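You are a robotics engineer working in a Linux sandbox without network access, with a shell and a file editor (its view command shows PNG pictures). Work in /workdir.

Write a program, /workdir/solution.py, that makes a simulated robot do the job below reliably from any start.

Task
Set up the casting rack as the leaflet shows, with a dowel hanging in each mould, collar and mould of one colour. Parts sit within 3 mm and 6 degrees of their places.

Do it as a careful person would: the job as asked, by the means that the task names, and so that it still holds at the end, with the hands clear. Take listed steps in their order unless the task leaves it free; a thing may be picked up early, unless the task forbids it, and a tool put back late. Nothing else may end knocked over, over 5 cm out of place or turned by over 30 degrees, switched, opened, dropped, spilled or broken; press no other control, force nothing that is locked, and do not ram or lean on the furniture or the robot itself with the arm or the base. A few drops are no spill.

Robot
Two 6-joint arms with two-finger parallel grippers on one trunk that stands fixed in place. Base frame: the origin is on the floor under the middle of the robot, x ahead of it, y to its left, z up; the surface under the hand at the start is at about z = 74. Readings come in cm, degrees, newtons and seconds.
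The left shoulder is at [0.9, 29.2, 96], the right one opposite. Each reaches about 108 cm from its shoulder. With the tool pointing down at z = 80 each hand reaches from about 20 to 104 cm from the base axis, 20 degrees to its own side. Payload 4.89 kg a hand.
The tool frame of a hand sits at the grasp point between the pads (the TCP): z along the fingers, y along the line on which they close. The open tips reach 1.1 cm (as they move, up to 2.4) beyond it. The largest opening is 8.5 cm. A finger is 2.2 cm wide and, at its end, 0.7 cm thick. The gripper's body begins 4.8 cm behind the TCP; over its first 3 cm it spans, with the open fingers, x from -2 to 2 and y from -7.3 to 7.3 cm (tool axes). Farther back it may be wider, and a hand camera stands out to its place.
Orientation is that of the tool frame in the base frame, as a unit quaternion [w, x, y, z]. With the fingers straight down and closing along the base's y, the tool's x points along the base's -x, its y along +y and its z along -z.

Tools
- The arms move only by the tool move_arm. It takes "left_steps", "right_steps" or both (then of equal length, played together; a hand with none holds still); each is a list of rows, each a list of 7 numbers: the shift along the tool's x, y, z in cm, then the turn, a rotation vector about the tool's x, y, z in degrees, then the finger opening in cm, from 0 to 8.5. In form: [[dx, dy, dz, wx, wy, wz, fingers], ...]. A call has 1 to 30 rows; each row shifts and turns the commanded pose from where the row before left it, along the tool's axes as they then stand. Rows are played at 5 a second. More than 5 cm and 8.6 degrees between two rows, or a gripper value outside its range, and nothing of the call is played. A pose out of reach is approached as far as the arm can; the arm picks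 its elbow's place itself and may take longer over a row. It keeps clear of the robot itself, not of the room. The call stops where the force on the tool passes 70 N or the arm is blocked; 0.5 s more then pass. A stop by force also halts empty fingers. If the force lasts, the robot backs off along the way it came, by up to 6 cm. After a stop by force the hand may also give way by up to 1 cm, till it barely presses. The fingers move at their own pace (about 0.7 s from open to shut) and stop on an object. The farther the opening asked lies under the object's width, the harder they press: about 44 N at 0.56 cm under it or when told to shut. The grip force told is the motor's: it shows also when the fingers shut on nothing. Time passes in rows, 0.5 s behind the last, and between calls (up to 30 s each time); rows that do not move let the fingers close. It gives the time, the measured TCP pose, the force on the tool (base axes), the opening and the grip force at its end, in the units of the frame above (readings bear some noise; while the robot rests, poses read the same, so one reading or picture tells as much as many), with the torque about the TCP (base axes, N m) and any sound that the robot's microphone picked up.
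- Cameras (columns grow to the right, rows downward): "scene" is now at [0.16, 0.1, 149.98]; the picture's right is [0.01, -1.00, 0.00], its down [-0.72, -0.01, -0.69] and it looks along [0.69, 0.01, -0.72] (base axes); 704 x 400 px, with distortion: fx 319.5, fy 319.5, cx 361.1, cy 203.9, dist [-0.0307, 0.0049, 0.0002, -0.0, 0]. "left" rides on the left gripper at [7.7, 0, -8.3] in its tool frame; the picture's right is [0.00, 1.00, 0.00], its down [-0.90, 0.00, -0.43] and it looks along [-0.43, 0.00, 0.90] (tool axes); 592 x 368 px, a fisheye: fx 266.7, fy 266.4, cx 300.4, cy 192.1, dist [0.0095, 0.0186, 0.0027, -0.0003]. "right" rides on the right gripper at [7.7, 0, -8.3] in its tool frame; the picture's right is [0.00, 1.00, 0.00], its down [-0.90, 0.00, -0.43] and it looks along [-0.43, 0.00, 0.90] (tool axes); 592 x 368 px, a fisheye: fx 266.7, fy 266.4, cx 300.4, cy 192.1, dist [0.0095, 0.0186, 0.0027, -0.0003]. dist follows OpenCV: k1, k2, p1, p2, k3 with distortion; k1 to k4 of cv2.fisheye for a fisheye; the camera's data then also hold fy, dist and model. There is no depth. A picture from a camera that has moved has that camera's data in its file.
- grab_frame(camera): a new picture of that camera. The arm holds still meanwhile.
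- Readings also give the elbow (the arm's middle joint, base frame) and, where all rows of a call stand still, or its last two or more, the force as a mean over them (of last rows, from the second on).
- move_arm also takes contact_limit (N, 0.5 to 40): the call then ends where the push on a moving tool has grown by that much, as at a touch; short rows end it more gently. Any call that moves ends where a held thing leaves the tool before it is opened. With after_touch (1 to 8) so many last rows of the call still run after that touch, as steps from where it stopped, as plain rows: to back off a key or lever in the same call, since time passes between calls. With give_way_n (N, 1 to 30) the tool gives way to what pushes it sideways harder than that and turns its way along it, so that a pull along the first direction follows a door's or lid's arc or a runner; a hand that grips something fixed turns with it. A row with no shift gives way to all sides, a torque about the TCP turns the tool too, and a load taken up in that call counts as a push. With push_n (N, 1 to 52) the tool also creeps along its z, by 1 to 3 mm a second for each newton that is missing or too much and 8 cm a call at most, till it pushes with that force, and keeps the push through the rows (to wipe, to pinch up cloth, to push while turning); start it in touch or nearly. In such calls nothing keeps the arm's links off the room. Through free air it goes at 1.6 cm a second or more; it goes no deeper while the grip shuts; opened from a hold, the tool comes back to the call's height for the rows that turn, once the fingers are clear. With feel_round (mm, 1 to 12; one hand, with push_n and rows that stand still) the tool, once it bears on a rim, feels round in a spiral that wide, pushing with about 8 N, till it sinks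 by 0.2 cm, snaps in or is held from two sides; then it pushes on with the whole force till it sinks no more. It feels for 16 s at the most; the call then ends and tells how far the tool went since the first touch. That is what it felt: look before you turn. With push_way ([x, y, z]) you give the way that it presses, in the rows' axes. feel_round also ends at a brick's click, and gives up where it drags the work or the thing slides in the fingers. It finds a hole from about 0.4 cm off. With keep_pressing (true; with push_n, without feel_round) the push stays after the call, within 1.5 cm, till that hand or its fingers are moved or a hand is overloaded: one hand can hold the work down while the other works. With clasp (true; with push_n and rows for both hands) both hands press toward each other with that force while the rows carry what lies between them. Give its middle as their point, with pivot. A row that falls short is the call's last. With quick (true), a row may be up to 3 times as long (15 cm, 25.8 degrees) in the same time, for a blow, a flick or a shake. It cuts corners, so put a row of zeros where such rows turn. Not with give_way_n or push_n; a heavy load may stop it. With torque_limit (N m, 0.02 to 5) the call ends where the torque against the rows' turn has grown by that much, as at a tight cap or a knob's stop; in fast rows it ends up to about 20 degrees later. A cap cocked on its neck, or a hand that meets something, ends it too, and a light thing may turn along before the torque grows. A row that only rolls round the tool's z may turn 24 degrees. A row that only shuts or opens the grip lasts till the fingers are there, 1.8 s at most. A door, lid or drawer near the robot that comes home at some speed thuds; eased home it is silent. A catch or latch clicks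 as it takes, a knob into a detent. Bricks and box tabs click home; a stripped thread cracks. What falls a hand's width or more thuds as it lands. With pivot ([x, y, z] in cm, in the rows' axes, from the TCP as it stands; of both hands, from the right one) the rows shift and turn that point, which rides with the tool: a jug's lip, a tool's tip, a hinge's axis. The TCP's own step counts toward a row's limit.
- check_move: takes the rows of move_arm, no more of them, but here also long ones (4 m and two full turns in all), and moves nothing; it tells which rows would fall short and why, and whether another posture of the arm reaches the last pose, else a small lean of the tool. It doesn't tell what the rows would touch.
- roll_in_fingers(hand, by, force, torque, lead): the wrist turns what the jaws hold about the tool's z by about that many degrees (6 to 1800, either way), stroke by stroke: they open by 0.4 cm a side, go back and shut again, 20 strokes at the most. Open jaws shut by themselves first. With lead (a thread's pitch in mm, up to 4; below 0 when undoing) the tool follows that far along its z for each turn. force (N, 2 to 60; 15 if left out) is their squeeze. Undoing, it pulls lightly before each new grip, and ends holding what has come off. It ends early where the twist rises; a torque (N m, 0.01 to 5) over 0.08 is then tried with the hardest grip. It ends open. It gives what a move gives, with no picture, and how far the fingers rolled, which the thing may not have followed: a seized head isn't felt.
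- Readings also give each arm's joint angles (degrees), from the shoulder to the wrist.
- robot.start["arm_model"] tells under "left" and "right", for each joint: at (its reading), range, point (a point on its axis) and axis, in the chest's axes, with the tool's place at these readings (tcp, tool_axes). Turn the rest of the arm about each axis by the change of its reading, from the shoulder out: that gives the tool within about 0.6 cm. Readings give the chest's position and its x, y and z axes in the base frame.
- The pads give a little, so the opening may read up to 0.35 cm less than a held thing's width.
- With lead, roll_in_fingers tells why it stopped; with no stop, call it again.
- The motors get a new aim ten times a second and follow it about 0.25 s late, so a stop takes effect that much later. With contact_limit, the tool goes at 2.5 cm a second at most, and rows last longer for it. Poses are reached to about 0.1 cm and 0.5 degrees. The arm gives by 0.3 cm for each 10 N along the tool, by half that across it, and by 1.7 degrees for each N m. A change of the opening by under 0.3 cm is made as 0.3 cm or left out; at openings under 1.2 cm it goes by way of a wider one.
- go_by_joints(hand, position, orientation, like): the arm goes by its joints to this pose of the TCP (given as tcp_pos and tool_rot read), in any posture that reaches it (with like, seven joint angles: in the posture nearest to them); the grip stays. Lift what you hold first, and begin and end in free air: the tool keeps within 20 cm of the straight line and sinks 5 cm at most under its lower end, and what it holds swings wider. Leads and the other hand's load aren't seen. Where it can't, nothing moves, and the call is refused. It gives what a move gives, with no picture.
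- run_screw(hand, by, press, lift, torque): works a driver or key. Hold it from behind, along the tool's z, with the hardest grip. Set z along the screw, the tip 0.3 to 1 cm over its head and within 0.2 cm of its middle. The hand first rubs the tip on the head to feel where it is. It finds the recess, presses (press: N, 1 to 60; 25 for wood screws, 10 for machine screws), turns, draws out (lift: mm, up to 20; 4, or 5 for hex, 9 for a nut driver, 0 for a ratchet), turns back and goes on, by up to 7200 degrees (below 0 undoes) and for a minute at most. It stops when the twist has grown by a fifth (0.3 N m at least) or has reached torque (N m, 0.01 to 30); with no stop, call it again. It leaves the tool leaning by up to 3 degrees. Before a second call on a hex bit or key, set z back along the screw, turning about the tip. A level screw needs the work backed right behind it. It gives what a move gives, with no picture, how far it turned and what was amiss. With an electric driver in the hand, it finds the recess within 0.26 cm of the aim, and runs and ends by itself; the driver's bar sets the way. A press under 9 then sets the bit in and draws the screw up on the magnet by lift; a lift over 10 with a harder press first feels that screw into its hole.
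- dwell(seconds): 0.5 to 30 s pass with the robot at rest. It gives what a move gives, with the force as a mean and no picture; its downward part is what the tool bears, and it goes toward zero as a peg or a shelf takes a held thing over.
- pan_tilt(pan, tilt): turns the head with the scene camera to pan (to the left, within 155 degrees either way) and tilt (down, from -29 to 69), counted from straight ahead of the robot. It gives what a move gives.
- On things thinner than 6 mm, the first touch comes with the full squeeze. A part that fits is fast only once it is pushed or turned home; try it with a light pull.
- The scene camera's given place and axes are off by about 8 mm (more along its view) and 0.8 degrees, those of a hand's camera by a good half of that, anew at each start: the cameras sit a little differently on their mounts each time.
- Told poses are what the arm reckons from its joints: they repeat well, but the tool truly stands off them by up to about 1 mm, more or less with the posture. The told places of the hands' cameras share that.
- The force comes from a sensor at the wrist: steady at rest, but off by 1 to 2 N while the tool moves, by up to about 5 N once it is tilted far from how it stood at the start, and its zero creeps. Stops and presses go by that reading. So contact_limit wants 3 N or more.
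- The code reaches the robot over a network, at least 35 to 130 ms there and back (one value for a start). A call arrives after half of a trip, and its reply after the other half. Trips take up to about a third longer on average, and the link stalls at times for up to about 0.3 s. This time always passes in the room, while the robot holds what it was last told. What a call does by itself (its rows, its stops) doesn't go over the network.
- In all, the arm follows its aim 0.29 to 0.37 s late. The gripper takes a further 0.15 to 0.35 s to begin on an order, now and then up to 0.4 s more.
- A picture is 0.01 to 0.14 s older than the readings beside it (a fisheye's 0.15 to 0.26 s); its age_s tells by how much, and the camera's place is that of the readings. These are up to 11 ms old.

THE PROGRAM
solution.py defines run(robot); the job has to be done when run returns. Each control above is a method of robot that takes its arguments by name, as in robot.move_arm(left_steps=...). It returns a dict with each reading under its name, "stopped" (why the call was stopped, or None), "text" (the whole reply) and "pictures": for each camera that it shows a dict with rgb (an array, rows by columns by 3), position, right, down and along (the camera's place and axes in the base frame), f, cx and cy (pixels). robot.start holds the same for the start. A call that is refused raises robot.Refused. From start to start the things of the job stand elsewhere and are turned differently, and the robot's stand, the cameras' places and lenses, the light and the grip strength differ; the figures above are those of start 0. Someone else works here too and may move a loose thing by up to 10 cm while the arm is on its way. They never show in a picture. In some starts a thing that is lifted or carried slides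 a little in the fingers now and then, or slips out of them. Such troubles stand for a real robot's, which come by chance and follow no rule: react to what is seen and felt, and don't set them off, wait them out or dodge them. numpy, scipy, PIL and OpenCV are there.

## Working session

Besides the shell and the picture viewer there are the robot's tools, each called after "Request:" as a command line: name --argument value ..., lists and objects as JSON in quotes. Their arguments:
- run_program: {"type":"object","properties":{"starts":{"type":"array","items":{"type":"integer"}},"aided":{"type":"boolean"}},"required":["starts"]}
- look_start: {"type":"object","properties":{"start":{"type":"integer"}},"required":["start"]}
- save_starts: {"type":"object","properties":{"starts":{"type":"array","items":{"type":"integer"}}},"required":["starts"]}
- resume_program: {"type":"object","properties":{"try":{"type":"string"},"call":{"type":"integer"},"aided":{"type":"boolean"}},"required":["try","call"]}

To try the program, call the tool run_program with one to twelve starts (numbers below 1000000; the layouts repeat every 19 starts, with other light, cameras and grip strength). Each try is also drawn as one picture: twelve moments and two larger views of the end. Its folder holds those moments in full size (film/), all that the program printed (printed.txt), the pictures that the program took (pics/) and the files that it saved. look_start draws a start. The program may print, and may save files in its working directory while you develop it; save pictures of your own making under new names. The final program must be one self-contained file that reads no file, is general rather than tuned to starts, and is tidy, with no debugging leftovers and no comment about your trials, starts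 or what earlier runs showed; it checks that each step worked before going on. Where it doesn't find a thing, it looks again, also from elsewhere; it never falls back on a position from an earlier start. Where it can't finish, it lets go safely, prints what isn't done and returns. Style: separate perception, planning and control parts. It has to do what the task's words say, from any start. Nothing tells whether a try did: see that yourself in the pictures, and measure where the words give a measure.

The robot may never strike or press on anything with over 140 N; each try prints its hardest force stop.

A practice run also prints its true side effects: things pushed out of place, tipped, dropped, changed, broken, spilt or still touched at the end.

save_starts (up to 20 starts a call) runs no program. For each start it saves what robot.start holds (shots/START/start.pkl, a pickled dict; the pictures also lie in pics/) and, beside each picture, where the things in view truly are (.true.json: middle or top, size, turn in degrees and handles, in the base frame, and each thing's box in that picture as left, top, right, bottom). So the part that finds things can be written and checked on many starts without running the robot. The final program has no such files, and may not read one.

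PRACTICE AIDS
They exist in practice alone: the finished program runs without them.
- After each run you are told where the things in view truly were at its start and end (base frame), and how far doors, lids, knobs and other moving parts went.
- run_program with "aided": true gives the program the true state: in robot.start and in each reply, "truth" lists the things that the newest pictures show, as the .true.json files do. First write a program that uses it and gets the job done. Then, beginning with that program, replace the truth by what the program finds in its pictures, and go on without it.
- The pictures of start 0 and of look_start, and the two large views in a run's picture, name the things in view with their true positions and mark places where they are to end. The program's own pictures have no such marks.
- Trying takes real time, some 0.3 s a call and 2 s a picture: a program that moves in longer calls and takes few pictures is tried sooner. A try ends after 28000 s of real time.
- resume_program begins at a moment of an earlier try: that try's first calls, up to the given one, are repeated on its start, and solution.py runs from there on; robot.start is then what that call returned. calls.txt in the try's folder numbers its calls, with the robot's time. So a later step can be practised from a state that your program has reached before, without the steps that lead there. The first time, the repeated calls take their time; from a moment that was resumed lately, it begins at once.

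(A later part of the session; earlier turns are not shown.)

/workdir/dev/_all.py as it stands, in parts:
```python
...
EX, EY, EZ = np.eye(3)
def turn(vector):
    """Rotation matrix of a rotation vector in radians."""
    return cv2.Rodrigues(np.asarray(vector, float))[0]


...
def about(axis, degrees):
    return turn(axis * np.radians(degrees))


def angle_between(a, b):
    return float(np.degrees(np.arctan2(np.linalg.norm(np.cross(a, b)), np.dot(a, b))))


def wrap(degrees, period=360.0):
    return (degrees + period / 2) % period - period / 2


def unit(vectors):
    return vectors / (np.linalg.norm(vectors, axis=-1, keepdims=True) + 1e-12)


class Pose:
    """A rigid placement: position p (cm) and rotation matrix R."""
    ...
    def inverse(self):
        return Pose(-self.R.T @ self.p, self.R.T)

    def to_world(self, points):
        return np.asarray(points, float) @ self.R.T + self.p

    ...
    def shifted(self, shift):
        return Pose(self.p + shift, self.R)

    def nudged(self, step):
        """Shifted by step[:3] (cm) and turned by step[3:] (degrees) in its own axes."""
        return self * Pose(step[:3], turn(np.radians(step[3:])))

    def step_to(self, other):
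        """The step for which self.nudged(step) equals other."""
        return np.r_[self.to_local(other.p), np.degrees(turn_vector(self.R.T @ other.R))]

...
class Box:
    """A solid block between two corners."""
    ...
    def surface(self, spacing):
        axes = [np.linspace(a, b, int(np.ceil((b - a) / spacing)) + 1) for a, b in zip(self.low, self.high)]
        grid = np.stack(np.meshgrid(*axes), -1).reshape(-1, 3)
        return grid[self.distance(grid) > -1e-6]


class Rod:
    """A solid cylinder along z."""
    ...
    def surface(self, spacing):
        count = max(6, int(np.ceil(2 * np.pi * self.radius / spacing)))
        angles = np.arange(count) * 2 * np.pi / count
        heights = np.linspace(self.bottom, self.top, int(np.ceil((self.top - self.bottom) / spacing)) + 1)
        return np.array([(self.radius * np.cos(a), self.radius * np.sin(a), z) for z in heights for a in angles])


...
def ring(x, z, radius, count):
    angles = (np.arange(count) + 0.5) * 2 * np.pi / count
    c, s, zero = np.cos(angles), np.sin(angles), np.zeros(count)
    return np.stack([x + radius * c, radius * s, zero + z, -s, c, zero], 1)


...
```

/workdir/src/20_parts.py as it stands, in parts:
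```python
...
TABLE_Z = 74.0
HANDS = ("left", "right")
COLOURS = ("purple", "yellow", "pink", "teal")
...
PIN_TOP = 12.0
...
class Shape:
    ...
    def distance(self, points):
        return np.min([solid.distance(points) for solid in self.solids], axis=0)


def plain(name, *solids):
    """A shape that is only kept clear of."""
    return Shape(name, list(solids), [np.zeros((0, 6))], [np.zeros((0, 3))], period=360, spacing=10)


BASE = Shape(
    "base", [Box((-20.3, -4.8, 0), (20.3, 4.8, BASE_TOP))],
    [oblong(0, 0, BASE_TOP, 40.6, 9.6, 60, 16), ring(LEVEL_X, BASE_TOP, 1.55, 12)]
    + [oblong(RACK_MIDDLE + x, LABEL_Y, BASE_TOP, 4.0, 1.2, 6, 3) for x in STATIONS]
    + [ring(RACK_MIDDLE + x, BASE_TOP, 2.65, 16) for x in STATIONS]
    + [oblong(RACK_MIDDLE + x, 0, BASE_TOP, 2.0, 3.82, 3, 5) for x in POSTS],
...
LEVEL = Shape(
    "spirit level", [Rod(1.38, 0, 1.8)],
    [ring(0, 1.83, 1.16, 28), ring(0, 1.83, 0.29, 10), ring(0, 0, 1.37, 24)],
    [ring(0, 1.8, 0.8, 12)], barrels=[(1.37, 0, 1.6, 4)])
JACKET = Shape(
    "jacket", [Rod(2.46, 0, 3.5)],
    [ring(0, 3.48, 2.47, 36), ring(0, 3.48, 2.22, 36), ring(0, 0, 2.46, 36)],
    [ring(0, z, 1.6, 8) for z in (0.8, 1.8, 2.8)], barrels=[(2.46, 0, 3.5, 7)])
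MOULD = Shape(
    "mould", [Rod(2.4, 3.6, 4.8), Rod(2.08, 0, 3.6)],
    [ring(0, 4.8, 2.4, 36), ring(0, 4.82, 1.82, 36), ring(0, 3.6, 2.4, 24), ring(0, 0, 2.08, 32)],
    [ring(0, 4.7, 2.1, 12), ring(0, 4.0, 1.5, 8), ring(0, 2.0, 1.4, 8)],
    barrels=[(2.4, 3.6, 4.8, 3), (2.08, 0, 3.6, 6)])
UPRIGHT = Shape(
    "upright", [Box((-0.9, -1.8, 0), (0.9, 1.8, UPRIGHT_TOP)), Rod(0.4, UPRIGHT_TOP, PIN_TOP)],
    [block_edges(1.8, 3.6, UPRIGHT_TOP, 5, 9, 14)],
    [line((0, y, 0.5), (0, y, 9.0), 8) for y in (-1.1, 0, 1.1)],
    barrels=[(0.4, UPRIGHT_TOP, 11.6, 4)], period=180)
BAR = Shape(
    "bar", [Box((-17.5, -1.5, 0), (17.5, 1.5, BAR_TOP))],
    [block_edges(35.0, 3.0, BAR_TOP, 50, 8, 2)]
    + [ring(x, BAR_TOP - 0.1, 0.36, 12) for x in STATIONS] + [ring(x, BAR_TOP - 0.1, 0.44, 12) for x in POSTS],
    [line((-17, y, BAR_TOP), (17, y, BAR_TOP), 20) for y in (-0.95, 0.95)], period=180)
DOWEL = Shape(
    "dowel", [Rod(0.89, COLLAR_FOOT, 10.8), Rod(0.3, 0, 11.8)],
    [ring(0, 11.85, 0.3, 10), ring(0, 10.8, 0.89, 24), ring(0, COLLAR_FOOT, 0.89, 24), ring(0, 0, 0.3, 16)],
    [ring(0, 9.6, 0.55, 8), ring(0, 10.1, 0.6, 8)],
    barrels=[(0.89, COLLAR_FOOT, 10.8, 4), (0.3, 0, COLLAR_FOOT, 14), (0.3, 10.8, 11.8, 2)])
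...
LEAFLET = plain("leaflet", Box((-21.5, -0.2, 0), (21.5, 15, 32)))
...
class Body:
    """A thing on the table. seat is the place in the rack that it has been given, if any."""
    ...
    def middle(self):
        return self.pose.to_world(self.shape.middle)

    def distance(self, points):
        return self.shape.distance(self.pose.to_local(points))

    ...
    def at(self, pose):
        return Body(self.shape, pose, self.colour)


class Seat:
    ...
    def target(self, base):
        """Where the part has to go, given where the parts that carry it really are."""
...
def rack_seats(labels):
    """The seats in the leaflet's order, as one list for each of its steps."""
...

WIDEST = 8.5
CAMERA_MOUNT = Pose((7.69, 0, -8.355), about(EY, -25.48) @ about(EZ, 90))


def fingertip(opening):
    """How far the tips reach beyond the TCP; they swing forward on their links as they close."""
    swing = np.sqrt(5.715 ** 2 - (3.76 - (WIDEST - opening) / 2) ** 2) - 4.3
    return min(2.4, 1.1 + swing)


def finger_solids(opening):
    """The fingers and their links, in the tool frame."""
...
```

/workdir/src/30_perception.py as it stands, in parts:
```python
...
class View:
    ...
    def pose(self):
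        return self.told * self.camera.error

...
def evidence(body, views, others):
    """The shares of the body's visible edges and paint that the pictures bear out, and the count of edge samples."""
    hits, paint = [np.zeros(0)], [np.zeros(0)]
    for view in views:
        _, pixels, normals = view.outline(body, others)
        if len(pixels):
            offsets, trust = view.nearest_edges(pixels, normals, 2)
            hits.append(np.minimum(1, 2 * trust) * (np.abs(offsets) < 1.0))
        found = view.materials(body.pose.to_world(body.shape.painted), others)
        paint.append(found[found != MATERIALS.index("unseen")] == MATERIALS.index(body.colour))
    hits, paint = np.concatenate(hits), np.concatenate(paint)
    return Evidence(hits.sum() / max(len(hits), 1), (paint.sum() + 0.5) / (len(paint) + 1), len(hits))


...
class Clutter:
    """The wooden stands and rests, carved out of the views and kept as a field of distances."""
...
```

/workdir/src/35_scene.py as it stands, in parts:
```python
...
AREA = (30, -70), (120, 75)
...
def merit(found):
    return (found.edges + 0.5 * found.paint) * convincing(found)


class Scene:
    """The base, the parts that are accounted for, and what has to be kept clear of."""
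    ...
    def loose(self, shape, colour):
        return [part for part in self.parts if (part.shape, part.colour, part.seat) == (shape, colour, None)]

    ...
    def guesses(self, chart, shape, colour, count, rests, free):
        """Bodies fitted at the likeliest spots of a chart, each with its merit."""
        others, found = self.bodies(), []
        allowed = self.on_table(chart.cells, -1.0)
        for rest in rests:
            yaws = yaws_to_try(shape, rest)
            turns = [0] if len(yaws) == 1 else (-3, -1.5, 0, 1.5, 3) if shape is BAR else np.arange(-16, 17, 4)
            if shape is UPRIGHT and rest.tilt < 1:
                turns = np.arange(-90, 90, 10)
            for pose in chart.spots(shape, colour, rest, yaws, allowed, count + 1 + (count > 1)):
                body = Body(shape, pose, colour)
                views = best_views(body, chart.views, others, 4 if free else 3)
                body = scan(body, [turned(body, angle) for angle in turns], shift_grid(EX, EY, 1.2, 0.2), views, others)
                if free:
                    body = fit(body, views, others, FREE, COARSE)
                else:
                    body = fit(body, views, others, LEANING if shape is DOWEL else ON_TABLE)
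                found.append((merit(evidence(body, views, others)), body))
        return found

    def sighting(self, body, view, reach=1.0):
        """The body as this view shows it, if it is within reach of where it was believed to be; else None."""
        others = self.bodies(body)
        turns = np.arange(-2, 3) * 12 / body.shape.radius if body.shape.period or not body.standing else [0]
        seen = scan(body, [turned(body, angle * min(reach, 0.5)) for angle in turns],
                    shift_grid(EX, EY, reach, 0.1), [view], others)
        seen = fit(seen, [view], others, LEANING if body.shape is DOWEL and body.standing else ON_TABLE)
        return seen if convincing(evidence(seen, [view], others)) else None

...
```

View /workdir/v/a.png

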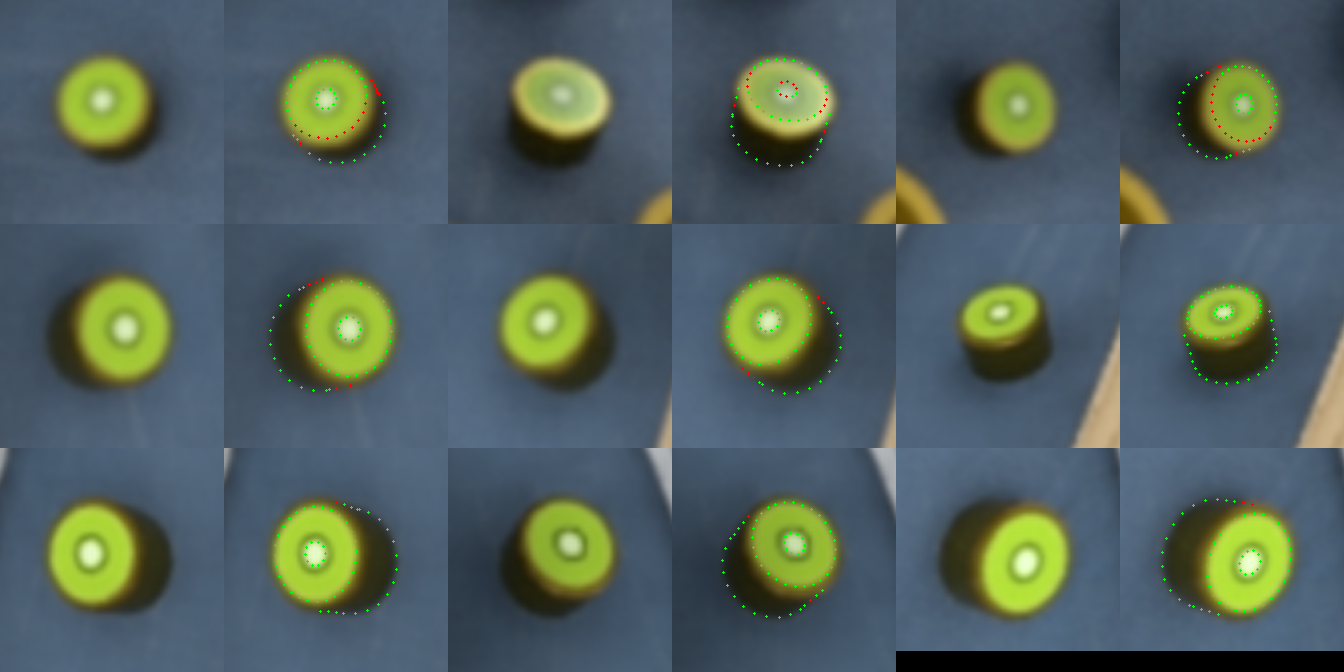

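```bash
cd /workdir; python3 - <<'E'
s=open('src/20_parts.py').read()
s=s.replace("[ring(0, 1.83, 1.16, 28), ring(0, 1.83, 0.29, 10), ring(0, 0, 1.37, 24)],","[ring(0, 1.83, 1.16, 16), ring(0, 1.78, 1.38, 16), ring(0, 1.83, 0.29, 16), ring(0, 0, 1.37, 32)],")
s=s.replace("WIDEST = 8.5\n","WIDEST = 8.5\nPAD_WIDTH, PAD_DEPTH = 2.2, 0.8\n")
open('src/20_parts.py','w').write(s)
s=open('src/35_scene.py').read()
s=s.replace("""                found.append((merit(evidence(body, views, others)), body))
""","""                if self.has_room(body):
                    found.append((merit(evidence(body, views, others)), body))
""")
s=s.replace("""    def sighting(self""","""    def has_room(self, body):
        \"\"\"Whether a body could be there: over the table, and neither in a fixture nor floating high.\"\"\"
        skin = body.skin
        clear = all(fixture.distance(skin).min() > -0.8 for fixture in self.fixtures)
        return clear and -0.5 < skin[:, 2].min() - TABLE_Z < PIN_TOP + 1

    def sighting(self""")
open('src/35_scene.py','w').write(s)
s=open('src/30_perception.py').read()
s=s.replace("hits.sum() / max(len(hits), 1)","hits.sum() / (len(hits) + 3)")
open('src/30_perception.py','w').write(s)
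E
python3 dev/t4.py
cat > src/40_planning.py <<'E'
# ---------------------------------------------------------------------------
# Planning: the arm and the room it needs
# ---------------------------------------------------------------------------

SIDES = {"left": 1, "right": -1}
SHOULDER = np.array([6.0, 42.0, 96.0])
ARM_SPAN, ARM_OFFSET, KNUCKLE, WRIST_TO_TCP = 81.7, 13.4, 10.0, 24.2
JOINT_RADIUS, FOREARM_RADIUS, FLANGE_RADIUS = 6.3, 4.8, 4.2
ROLL_LIMIT, LEAN_LIMIT, TILT_LIMIT = 165.0, 55.0, 56.0
POINTING_DOWN = np.diag([-1.0, 1.0, -1.0])
ROW_SHIFT, ROW_TURN = 3.0, 7.0

PALM_POINTS = np.vstack([solid.surface(1.6) for solid in (
    Box((6.3, -1.8, -12.0), (9.8, 1.8, -8.3)), Box((-5.7, -1.6, -12.0), (-3.2, 1.6, -8.5)),
    Box((-1.9, -1.5, -4.9), (1.9, 1.5, -4.8)), Rod(3.7, -12.0, -9.5))])


def tool_attitude(yaw=0.0, pitch=0.0, roll=0.0):
    """The tool's axes: at zero it points down with the camera toward the robot; pitch swings the fingers ahead."""
    return about(EZ, yaw) @ about(EY, -pitch) @ about(EX, roll) @ POINTING_DOWN


def tool_pose(x, y, height, yaw=0.0, pitch=0.0):
    return Pose((x, y, TABLE_Z + height), tool_attitude(yaw, pitch))


def hand_points(opening):
    """Points on the fingers, and points on the rest of the hand, in the tool frame."""
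    solids = finger_solids(opening)
    fingers = np.vstack([solid.surface(0.8) for solid in solids[0::4] + solids[1::4]])
    links = np.vstack([solid.surface(1.7) for solid in solids[2::4] + solids[3::4]])
    return fingers, np.vstack([links, PALM_POINTS])


def carried(points, tools):
    """Points of the tool frame for each of several tool poses."""
    return np.array([tool.to_world(points) for tool in tools])


class Postures:
    """How an arm stands for each of several tool poses."""

    def __init__(self, hand, tools):
        side, axes = SIDES[hand], np.array([tool.R for tool in tools])
        x, y, z = axes.transpose(2, 0, 1)
        wrist = np.array([tool.p for tool in tools]) - WRIST_TO_TCP * z
        shoulder = SHOULDER * (1, side, 1)
        flat = (wrist - shoulder)[:, :2]
        heading = np.arctan2(flat[:, 1], flat[:, 0]) + side * np.arcsin(ARM_OFFSET / np.hypot(*flat.T).clip(20))
        across = np.stack([-np.sin(heading), np.cos(heading), 0 * heading], 1)
        link = unit(np.cross(z, across))
        knuckle = wrist - KNUCKLE * link
        forearm_end = knuckle + side * ARM_OFFSET * across
        span = np.linalg.norm(forearm_end - shoulder, axis=1)
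        elbow = (forearm_end + shoulder) / 2 + np.sqrt((ARM_SPAN ** 2 - span ** 2).clip(0))[:, None] / 2 * EZ
        self.slack = ARM_SPAN - span
        self.roll = np.degrees(np.arctan2((link * y).sum(1), -(link * x).sum(1)))
        self.unwound_yaw = np.degrees(heading) - self.roll
        lean = np.degrees(np.arcsin((across * z).sum(1)))
        self.possible = ((self.slack > 0.8) & (span > 25) & (np.abs(self.roll) < ROLL_LIMIT)
                         & (np.abs(lean) < LEAN_LIMIT) & (-z[:, 2] > np.cos(np.radians(TILT_LIMIT + 8))))
        forearm = unit(elbow - forearm_end)
        self.balls = np.stack([wrist, knuckle, (knuckle + forearm_end) / 2, forearm_end, forearm_end + 8 * forearm,
                               forearm_end + 16 * forearm, wrist + 6 * z, wrist + 10 * z], 1)
        self.radii = np.repeat([JOINT_RADIUS, FOREARM_RADIUS, FLANGE_RADIUS], [4, 2, 2])


def gaps(points, bodies, reach=3.0):
    """Each point's distance from the nearest of the bodies, as far as reach."""
    flat = points.reshape(-1, 3)
    nearest = np.full(len(flat), reach)
    low, high = flat.min(0), flat.max(0)
    for body in bodies:
        skin = body.skin
        near_low, near_high = skin.min(0) - reach - 0.2, skin.max(0) + reach + 0.2
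        if (near_low < high).all() and (near_high > low).all():
            near = ((flat > near_low) & (flat < near_high)).all(1)
            nearest[near] = np.minimum(nearest[near], body.distance(flat[near]))
    return nearest.reshape(points.shape[:-1])


def arm_room(postures, bodies):
    """For each posture the least distance of the wrist and forearm from the table and the bodies."""
    nearest = np.minimum(gaps(postures.balls, bodies, 12.0), postures.balls[..., 2] - TABLE_Z)
    return (nearest - postures.radii).min(1)


def crowding(room, needed, ample):
    """A cost that is nil with ample room, grows as it dwindles, and is infinite below what is needed."""
    return np.where(room < needed, np.inf, (1 - (room - needed) / (ample - needed)).clip(0) ** 2)


def upward(tool):
    """The way in which the hand leaves a part: as steeply as the pads allow."""
    return unit(EZ - tool.R[2, 1] * tool.R[:, 1])


# ---------------------------------------------------------------------------
# Planning: grips
# ---------------------------------------------------------------------------

# The ways to hold each part: the jaws' turn about its axis, its width there, and how low on it the pads may reach.
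Hold = namedtuple("Hold", "turn width floor")
HOLDS = {
    LEVEL: [Hold(0, 2.76, 0.9)],
    JACKET: [Hold(0, 4.92, 1.4)],
    MOULD: [Hold(0, 4.8, 3.5)],
    UPRIGHT: [Hold(0, 3.6, 7.0), Hold(90, 1.8, 7.0)],
    BAR: [Hold(0, 3.0, 0.2)],
    DOWEL: [Hold(0, 1.78, 9.45)],
}
APPROACH_MARGINS = 2.0, 1.1
RELEASE_MARGIN = 0.9
PAD_OVER_TABLE = 0.15

# grip is the tool's pose in the part's frame; the part is set down turned by twist about its own axis, and is
# let go shortfall above its place where the pads reach too low on it to go all the way.
Transfer = namedtuple("Transfer", "cost hand part width opening grip twist shortfall")


def pad_corners(width):
    tip = fingertip(width)
    return np.array([(i * PAD_WIDTH / 2, j * (width / 2 + 0.8), tip) for i in (-1, 1) for j in (-1, 1)])


def basic_grip(shape, hold, pitch, offset):
    """The tool's pose in a part's frame with the pads on its axis, as low as the hold allows."""
    c, s = np.cos(np.radians(pitch)), abs(np.sin(np.radians(pitch)))
    if abs(pitch) <= TILT_LIMIT:
        height = hold.floor + PAD_DEPTH * c + PAD_WIDTH / 2 * s
    else:
        height = {MOULD: 4.0, DOWEL: 10.0}.get(shape, shape.middle[2])
    pads = Pose((offset, 0, height), tool_attitude(hold.turn, pitch))
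    return pads * Pose((0, 0, PAD_DEPTH - fingertip(hold.width)))


def twists(shape, pose):
    """The turns about its own axis that leave a part looking the same; for a lying one, those with level jaws."""
    if shape.period:
        return np.arange(0, 360, shape.period)
    level = np.degrees(np.arctan2(pose.R[2, 1], pose.R[2, 0]))
    return level + np.array([0, 180]) if abs(pose.R[2, 2]) < 0.98 else np.arange(0, 360, 15) - pose.yaw


def off_the_table(pose, grip, hold):
    """The grip, drawn back as far as is needed to keep the fingertips over the table."""
    tool = pose * grip
    lack = TABLE_Z + PAD_OVER_TABLE - tool.to_world(pad_corners(hold.width + APPROACH_MARGINS[1]))[:, 2].min()
    if lack <= 0:
        return grip
    sideways = np.hypot(*pose.R[:2, 2]) * (pose.R[:, 2] @ tool.R[:, 2] < -0.5)
    return pose.inverse() * tool.shifted(lack * (upward(tool) / upward(tool)[2] - 0.6 * sideways * pose.R[:, 2]))


class Planner:
    """Chooses hands, grips and paths for a scene."""

    def __init__(self, scene):
        self.scene = scene

    def hand_costs(self, body, tools, opening, others, supports):
        """How tight it is for the hand at each of these poses round a body; the fingers may skim its supports."""
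        fingers, rest = [carried(points, tools) for points in hand_points(opening)]
        lifts = np.array([2.0 * upward(tool) for tool in tools])[:, None]
        fingers, rest = np.hstack([fingers, fingers[:, ::3] + lifts]), np.hstack([rest, rest[:, ::3] + lifts])
        rest_room = np.minimum(gaps(rest, others + supports), rest[..., 2] - TABLE_Z).min(1)
        clutter_room = self.scene.clutter.distance(np.hstack([fingers, rest])).min(1)
        return (3 * crowding(gaps(fingers, others).min(1), 0.2, 1.2) + 3 * crowding(rest_room, 0.6, 2.5)
                + crowding(gaps(rest, [body]).min(1), 0.3, 1.0)
                + np.where(gaps(fingers, supports).min(1) < 0.0, np.inf, 0)
                + 4 * (1 - clutter_room).clip(0, 2) ** 2)

    def arm_costs(self, hand, tools, lift):
        """How hard it is for an arm to be at each of these poses and to rise from there, and its wrist's roll."""
        postures = Postures(hand, tools)
        raised = Postures(hand, [tool.shifted(lift * EZ) for tool in tools])
        room = arm_room(postures, self.scene.bodies())
        costs = (3 * crowding(np.minimum(postures.slack, raised.slack), 0.8, 5.0) + 3 * crowding(room, 1.0, 4.0)
                 + (postures.roll / 180) ** 2)
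        return np.where(postures.possible & raised.possible, costs, np.inf), postures.roll

    def stances(self, body, grip, hold, opening, others, supports):
        """The ways to stand round a body with a grip: twist, the grip so twisted, and cost and roll for each hand."""
        options = [(twist, off_the_table(body.pose, Pose.flat(0, 0, 0, twist) * grip, hold))
                   for twist in twists(body.shape, body.pose)]
        options = [(twist, grip) for twist, grip in options
                   if angle_between((body.pose * grip).R[:, 2], -EZ) <= TILT_LIMIT
                   and abs((body.pose * grip).R[2, 1]) < 0.6]
        if not options:
            return [], {}
        tools = [body.pose * grip for _, grip in options]
        arms = {hand: self.arm_costs(hand, tools, 12.0) for hand in HANDS}
        costs = np.array([(angle_between(tool.R[:, 2], -EZ) / 30) ** 2 for tool in tools])
        useful = np.flatnonzero(np.isfinite(np.minimum(*[cost for cost, _ in arms.values()])))
        if len(useful):
            costs[useful] += self.hand_costs(body, [tools[k] for k in useful], opening, others, supports)
        return options, {hand: (cost + costs, roll) for hand, (cost, roll) in arms.items()}

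    def transfer(self, part, target, supports=(), hands=HANDS):
        """The best way to bring a part to a target pose with one grip, or None."""
        scene, placed = self.scene, part.at(target)
        supports = [scene.base] + list(supports)
        others = scene.bodies(part, *supports)
        under = [body for body in supports + others if body.distance(part.skin).min() < 0.3]
        around = scene.bodies(part, *under)
        pitches = sorted(np.arange(-140, 141, 10.0) if part.shape is not BAR else (-20, -10, 0, 10, 20), key=abs)
        offsets = (0, -1.7, 1.7, -3.4, 3.4) if part.shape is BAR else (0,)
        best = None
        for pitch, hold, offset in itertools.product(pitches, HOLDS[part.shape], offsets):
            handicap = 0.3 * abs(offset) + 0.5 * (pitch < 0)
            if best and best.cost < handicap + 2 * (pitch / 30) ** 2 * (part.standing and placed.standing):
                continue
            grip = basic_grip(part.shape, hold, pitch, offset)
            for extra, margin in enumerate(APPROACH_MARGINS):
                takes, take_costs = self.stances(part, grip, hold, hold.width + margin, around, under)
                if takes and any(np.isfinite(take_costs[hand][0]).any() for hand in hands):
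                    break
            else:
                continue
            lowest = min((taken.to_world(pad_corners(hold.width))[:, 2]).min() for _, taken in takes)
            shortfall = max(0.0, hold.floor - lowest) * placed.standing
            raised = placed.at(target.shifted(shortfall * EZ))
            puts, put_costs = self.stances(raised, grip, hold, hold.width + RELEASE_MARGIN, others, supports)
            for hand in hands if puts else ():
                (take, take_roll), (put, put_roll) = take_costs[hand], put_costs[hand]
                costs = take[:, None] + put + np.abs(take_roll[:, None] - put_roll) / 180 + handicap + extra
                i, j = np.unravel_index(costs.argmin(), costs.shape)
                if costs[i, j] < (best.cost if best else np.inf):
                    best = Transfer(costs[i, j], hand, part, hold.width, hold.width + margin, takes[i][1],
                                    puts[j][0] - takes[i][0], shortfall)
        return best

    # -----------------------------------------------------------------------
    # Paths
    # -----------------------------------------------------------------------

    def route(self, hand, start, goal, opening, load=None, floor=0.0):
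        """Tool poses from start to goal as three legs: straight up, across as low as is clear, and straight down.

        load is a body given in the tool frame. Nothing of the hand goes below floor on the way across.
        """
        points = np.vstack([part[::3] for part in hand_points(opening)] + ([load.skin] if load else []))
        bodies = [body for body in self.scene.bodies() if not load or body is not load.original]
        ends = [waypoint(hand, pose) for pose in (start, goal)]
        best = None
        for detour, vias in enumerate(detours(*ends)):
            level = [end * (1, 1, 0, 1, 1, 1) for end in [ends[0]] + vias + [ends[1]]]
            across = sweep(level)
            cloud = carried(points, across)
            lowest = TABLE_Z + max(floor, 1.5) - cloud[..., 2].min()
            for height in np.arange(max(lowest, start.p[2], goal.p[2]), TABLE_Z + 42, 1.0):
                cost = height + 4 * min(detour, 1) + 0.1 * detour
                if best and cost > best[0]:
                    break
                tools = [tool.shifted(height * EZ) for tool in across]
                postures, raised = Postures(hand, tools), cloud + height * EZ
                if (postures.possible.all() and arm_room(postures, bodies).min() > 1.0
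                        and min(gaps(raised, bodies, 1.6).min(), self.scene.clutter.distance(raised).min()) > 1.2):
                    best = cost, tools
                    break
        if best:
            return [straight(start, best[1][0]), best[1][1:], straight(best[1][-1], goal)]
        return None


def waypoint(hand, pose):
    """A tool pose as place, yaw, pitch and roll, with the yaw wound as the wrist is."""
    yaw, pitch, roll = Rotation.from_matrix(pose.R @ POINTING_DOWN).as_euler("ZYX", degrees=True)
    unwound = Postures(hand, [pose]).unwound_yaw[0]
    return np.r_[pose.p, unwound + wrap(yaw - unwound), -pitch, roll]


def detours(a, b):
    """Lists of waypoints to go by: none, then ever nearer to the robot, where there is room to turn."""
    yield []
    for x in (min(a[0], b[0]) - 6, min(a[0], b[0]) - 14, 55):
        yield [np.r_[x, ((a + b) / 2)[1:]]]
        yield [np.r_[x, a[1:]], np.r_[x, b[1:]]]


def sweep(waypoints):
    """Tool poses through these waypoints, a row apart."""
    rows = [waypoints[0]]
    for a, b in zip(waypoints, waypoints[1:]):
        count = int(np.ceil(max(np.linalg.norm((b - a)[:3]) / ROW_SHIFT, np.abs(b - a)[3:].sum() / ROW_TURN, 1)))
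        rows += list(np.linspace(a, b, count + 1)[1:])
    return [Pose(row[:3], tool_attitude(*row[3:])) for row in rows]


def straight(a, b, shift=ROW_SHIFT):
    """Tool poses from a (left out) to b, no more than this shift apart."""
    step = a.step_to(b)
    count = int(np.ceil(max(np.linalg.norm(step[:3]) / shift, np.linalg.norm(step[3:]) / ROW_TURN) - 1e-6))
    return [a.nudged(step * k / count) for k in range(1, count + 1)]
E
cat > dev/t5.py <<'E'
from lib import *
SH={s.name:s for s in (LEVEL,JACKET,MOULD,UPRIGHT,BAR,DOWEL)}
def load(s):
    d=pickle.load(open(f'dev/scene{s}.pkl','rb'))
    sc=Scene(Body(BASE,Pose(*d['base']),'pine'))
    sc.parts=[Body(SH[n],Pose(p,R),c) for n,c,p,R in d['parts']]
    sc.table=(Pose(*d['table'][:2]),d['table'][2]); pose,(depth,width)=sc.table
    wall = plain("wall", Box((depth + 0.5, -width - 30, 0), (depth + 10, width + 30, 80)))
    sc.fixtures=[Body(LEAFLET,Pose(*d['leaf'])),Body(wall,pose)]
    sc.clutter=Clutter.__new__(Clutter); sc.clutter.origin=np.r_[AREA[0],74.]; sc.clutter.gaps=d['gaps']
    return sc
if __name__=='__main__':
  for s in map(int,sys.argv[1:]):
    sc=load(s); pl=Planner(sc)
    for step in rack_seats(COLOURS):
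        for seat in step:
            t=time.time(); tg=seat.target(sc.base)
            opts=[pl.transfer(p,tg,[x.part for x in seat.supports]) for p in sc.loose(seat.shape,seat.colour)]
            m=min([o for o in opts if o],key=lambda o:o.cost,default=None); t1=time.time()
            if not m: print(s,seat,'NONE'); p=sc.loose(seat.shape,seat.colour)[0]
            else:
                p=m.part; a=p.pose*m.grip; b=tg*Pose.flat(0,0,0,m.twist)*m.grip
                ld=p.at(m.grip.inverse()); ld.original=p
                r=pl.route(m.hand,a.shifted(EZ*(4 if p.shape is DOWEL else 1)),b.shifted(EZ*(seat.depth+1.5)),m.width,ld)
                print(s,seat,m.hand[0],'c%.1f'%m.cost,'w',m.width,m.opening,waypoint(m.hand,a).round(0),waypoint(m.hand,b).round(0),'low %.1f rows %d'%((r[1][0]*ld.pose).p[2]-74,len(r[1])) if r else 'NO ROUTE','%.1f %.1f'%(t1-t,time.time()-t1))
            p.pose=tg; p.seat=seat; seat.part=p
E
python3 dev/t5.py 0 5
```

```text
0 True [89.5 -3.5 74. ] -88.5 [] [('bar', 2, array([64.9, -3.9, 75.3]))] [ 1.2 13.6  0.8]
1 True [90.  7. 74.] -88.5 [] [('bar', 1, array([66. ,  7.8, 75.3]))] [ 1.3 18.1  0.8]
2 True [80.5 11.5 74. ] -88.5 [] [('bar', 0, array([55. , 11.1, 75.2]))] [ 1.3 14.7  0.8]
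3 True [85.  6. 74.] -91.5 [] [('bar', 2, array([63.5, -1.8, 75.3]))] [ 1.3 18.4  0.8]
4 True [80.5 11.5 74. ] -90.0 [] [('bar', 1, array([50.8, 10.6, 75.3]))] [ 1.3 14.7  0.8]
5 True [95.5  6.5 74. ] -90.0 [] [('bar', 24, array([64.2, 12.9, 74.7]))] [ 1.3 14.4  0.8]
0 spirit level r c0.1 w 2.76 4.76 [ 69. -35.  77. -45.  -0.   0.] [ 76. -27.  79. -30.  -0.   0.] low 3.7 rows 4 0.0 0.0
0 jacket r c0.0 w 4.92 6.92 [59. 15. 78. 30. -0.  0.] [76.  4. 79. 15. -0.  0.] low 4.7 rows 7 0.1 0.0
0 jacket l c0.1 w 4.92 6.92 [ 63.  33.  78. -30.  -0.   0.] [ 76.  -3.  79. -60.  -0.   0.] low 8.7 rows 13 0.1 0.0
0 jacket r c0.3 w 4.92 6.92 [63. 23. 78. 60. 10.  0.] [ 76. -10.  79.  45.  10.   0.] low 6.7 rows 12 0.1 0.0
0 jacket l c0.9 w 4.92 6.92 [ 71.  21.  78. -30.  10.   0.] [ 76. -16.  79. -60.  10.   0.] low 4.7 rows 19 0.1 0.1
0 purple mould r c0.0 w 4.8 6.8 [ 79. -39.  80.  15.  -0.   0.] [76.  4. 81. 45. -0.  0.] low 6.2 rows 15 0.0 0.0
0 yellow mould r c0.1 w 4.8 6.8 [ 65. -28.  80.  30.  -0.   0.] [76. -3. 81. 45. -0.  0.] low 6.2 rows 9 0.0 0.0
0 pink mould r c0.1 w 4.8 6.8 [ 70. -44.  80.  15.  -0.   0.] [ 76. -10.  81.  45.  -0.   0.] low 6.2 rows 12 0.0 0.0
0 teal mould r c0.1 w 4.8 6.8 [ 58. -12.  80.  45.  -0.   0.] [ 76. -17.  81.  45.  -0.   0.] low 6.2 rows 7 0.0 0.0
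0 upright l c0.1 w 1.8 3.8 [76. 15. 83. 13. -0.  0.] [75.  9. 84.  1. -0.  0.] low 3.7 rows 2 0.1 0.0
0 upright l c3.0 w 3.6 5.6 [ 83.  17.  84. -99.  30.   0.] [ 76. -21.  84. -89.  30.   0.] low 7.7 rows 13 0.1 0.0
0 bar r c0.7 w 3.0 5.0 [65. -4. 78. 90.  0.  2.] [76. -6. 87. 91. -0.  0.] low 14.3 rows 4 0.0 0.0
0 purple dowel r c1.8 w 1.78 3.7800000000000002 [ 94. -38.  86.  45.  12.  -0.] [75.  3. 89. 75. 10. -0.] low 13.5 rows 16 0.1 0.0
0 yellow dowel r c0.2 w 1.78 3.7800000000000002 [ 93. -42.  87. -15.   9.   0.] [75. -3. 89. 15. 10.  0.] low 13.5 rows 15 0.0 0.0
0 pink dowel r c2.0 w 1.78 3.7800000000000002 [ 96. -30.  87.  61.  21.  -2.] [ 76. -10.  89.  75.  20.   0.] low 13.5 rows 10 0.1 0.0
0 teal dowel r c0.3 w 1.78 3.7800000000000002 [ 95. -34.  86.   0.  12.  -0.] [ 76. -17.  89.  15.  10.   0.] low 13.5 rows 9 0.0 0.0
5 spirit level r c0.0 w 2.76 4.76 [ 75. -22.  77.  15.  -0.   0.] [80. -4. 79. 30. -0.  0.] low 6.7 rows 7 0.0 0.0
5 jacket l c0.0 w 4.92 6.92 [82. 45. 78. 15. -0.  0.] [80. 27. 79. -0. -0.  0.] low 3.7 rows 7 0.2 0.0
5 jacket l c0.3 w 4.92 6.92 [73. 41. 78. 75. -0.  0.] [80. 20. 79. 60. -0.  0.] low 6.7 rows 8 0.2 0.0
5 jacket l c0.2 w 4.92 6.92 [ 74.  49.  78. -30.  -0.   0.] [ 80.  13.  79. -60.  -0.   0.] low 6.7 rows 12 0.1 0.0
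5 jacket l c3.1 w 4.92 6.92 [102.  44.  78. -30.  30.  -0.] [ 80.   7.  79. -90.  30.  -0.] low 5.7 rows 38 0.1 0.1
5 purple mould l c0.1 w 4.8 6.8 [ 66. -12.  80. -75.  -0.   0.] [ 80.  27.  81. -45.  -0.   0.] low 6.2 rows 14 0.0 0.0
5 yellow mould r c1.9 w 4.8 6.8 [ 78. -32.  80.  15.  20.   0.] [80. 20. 81. 45. 20. -0.] low 6.2 rows 18 0.1 0.0
5 pink mould l c0.4 w 4.8 6.8 [ 65. -26.  80. -75.  10.  -0.] [ 80.  13.  81. -45.  10.   0.] low 6.2 rows 14 0.1 0.0
5 teal mould r c0.3 w 4.8 6.8 [ 76. -10.  80.  30.  10.   0.] [80.  6. 81. 45. 10. -0.] low 6.2 rows 6 0.1 0.0
5 upright l c0.3 w 1.8 3.8 [65. 34. 83. 46. -0.  0.] [80. 32. 84.  0. -0.  0.] low 3.7 rows 7 0.2 0.0
5 upright l c4.6 w 1.8 3.8 [101.  36.  84. -57.  40.   0.] [79.  1. 84.  0. 40.  0.] low 7.7 rows 19 0.1 0.2
5 bar l c1.1 w 3.0 5.0 [ 63.  13.  77. -93.  -0.  24.] [ 80.  17.  88. -90.  -0.   0.] low 14.4 rows 6 0.2 0.0
5 purple dowel r c5.4 w 1.78 3.7800000000000002 [ 87. -24.  86.  76.  41.  -1.] [79. 26. 89. 45. 40. -0.] low 13.5 rows 17 0.2 0.0
5 yellow dowel r c2.0 w 1.78 3.7800000000000002 [ 86. -27.  87.  -0.  29.   0.] [79. 20. 89. 30. 30.  0.] low 13.5 rows 16 0.1 0.0
5 pink dowel r c1.4 w 1.78 3.7800000000000002 [ 90. -15.  87.  60.  19.   1.] [79. 13. 89. 45. 20. -0.] low 13.5 rows 10 0.1 0.0
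5 teal dowel r c0.5 w 1.78 3.7800000000000002 [ 88. -19.  86.  15.  11.  -1.] [80.  6. 89. 30. 10.  0.] low 13.5 rows 9 0.1 0.0
```

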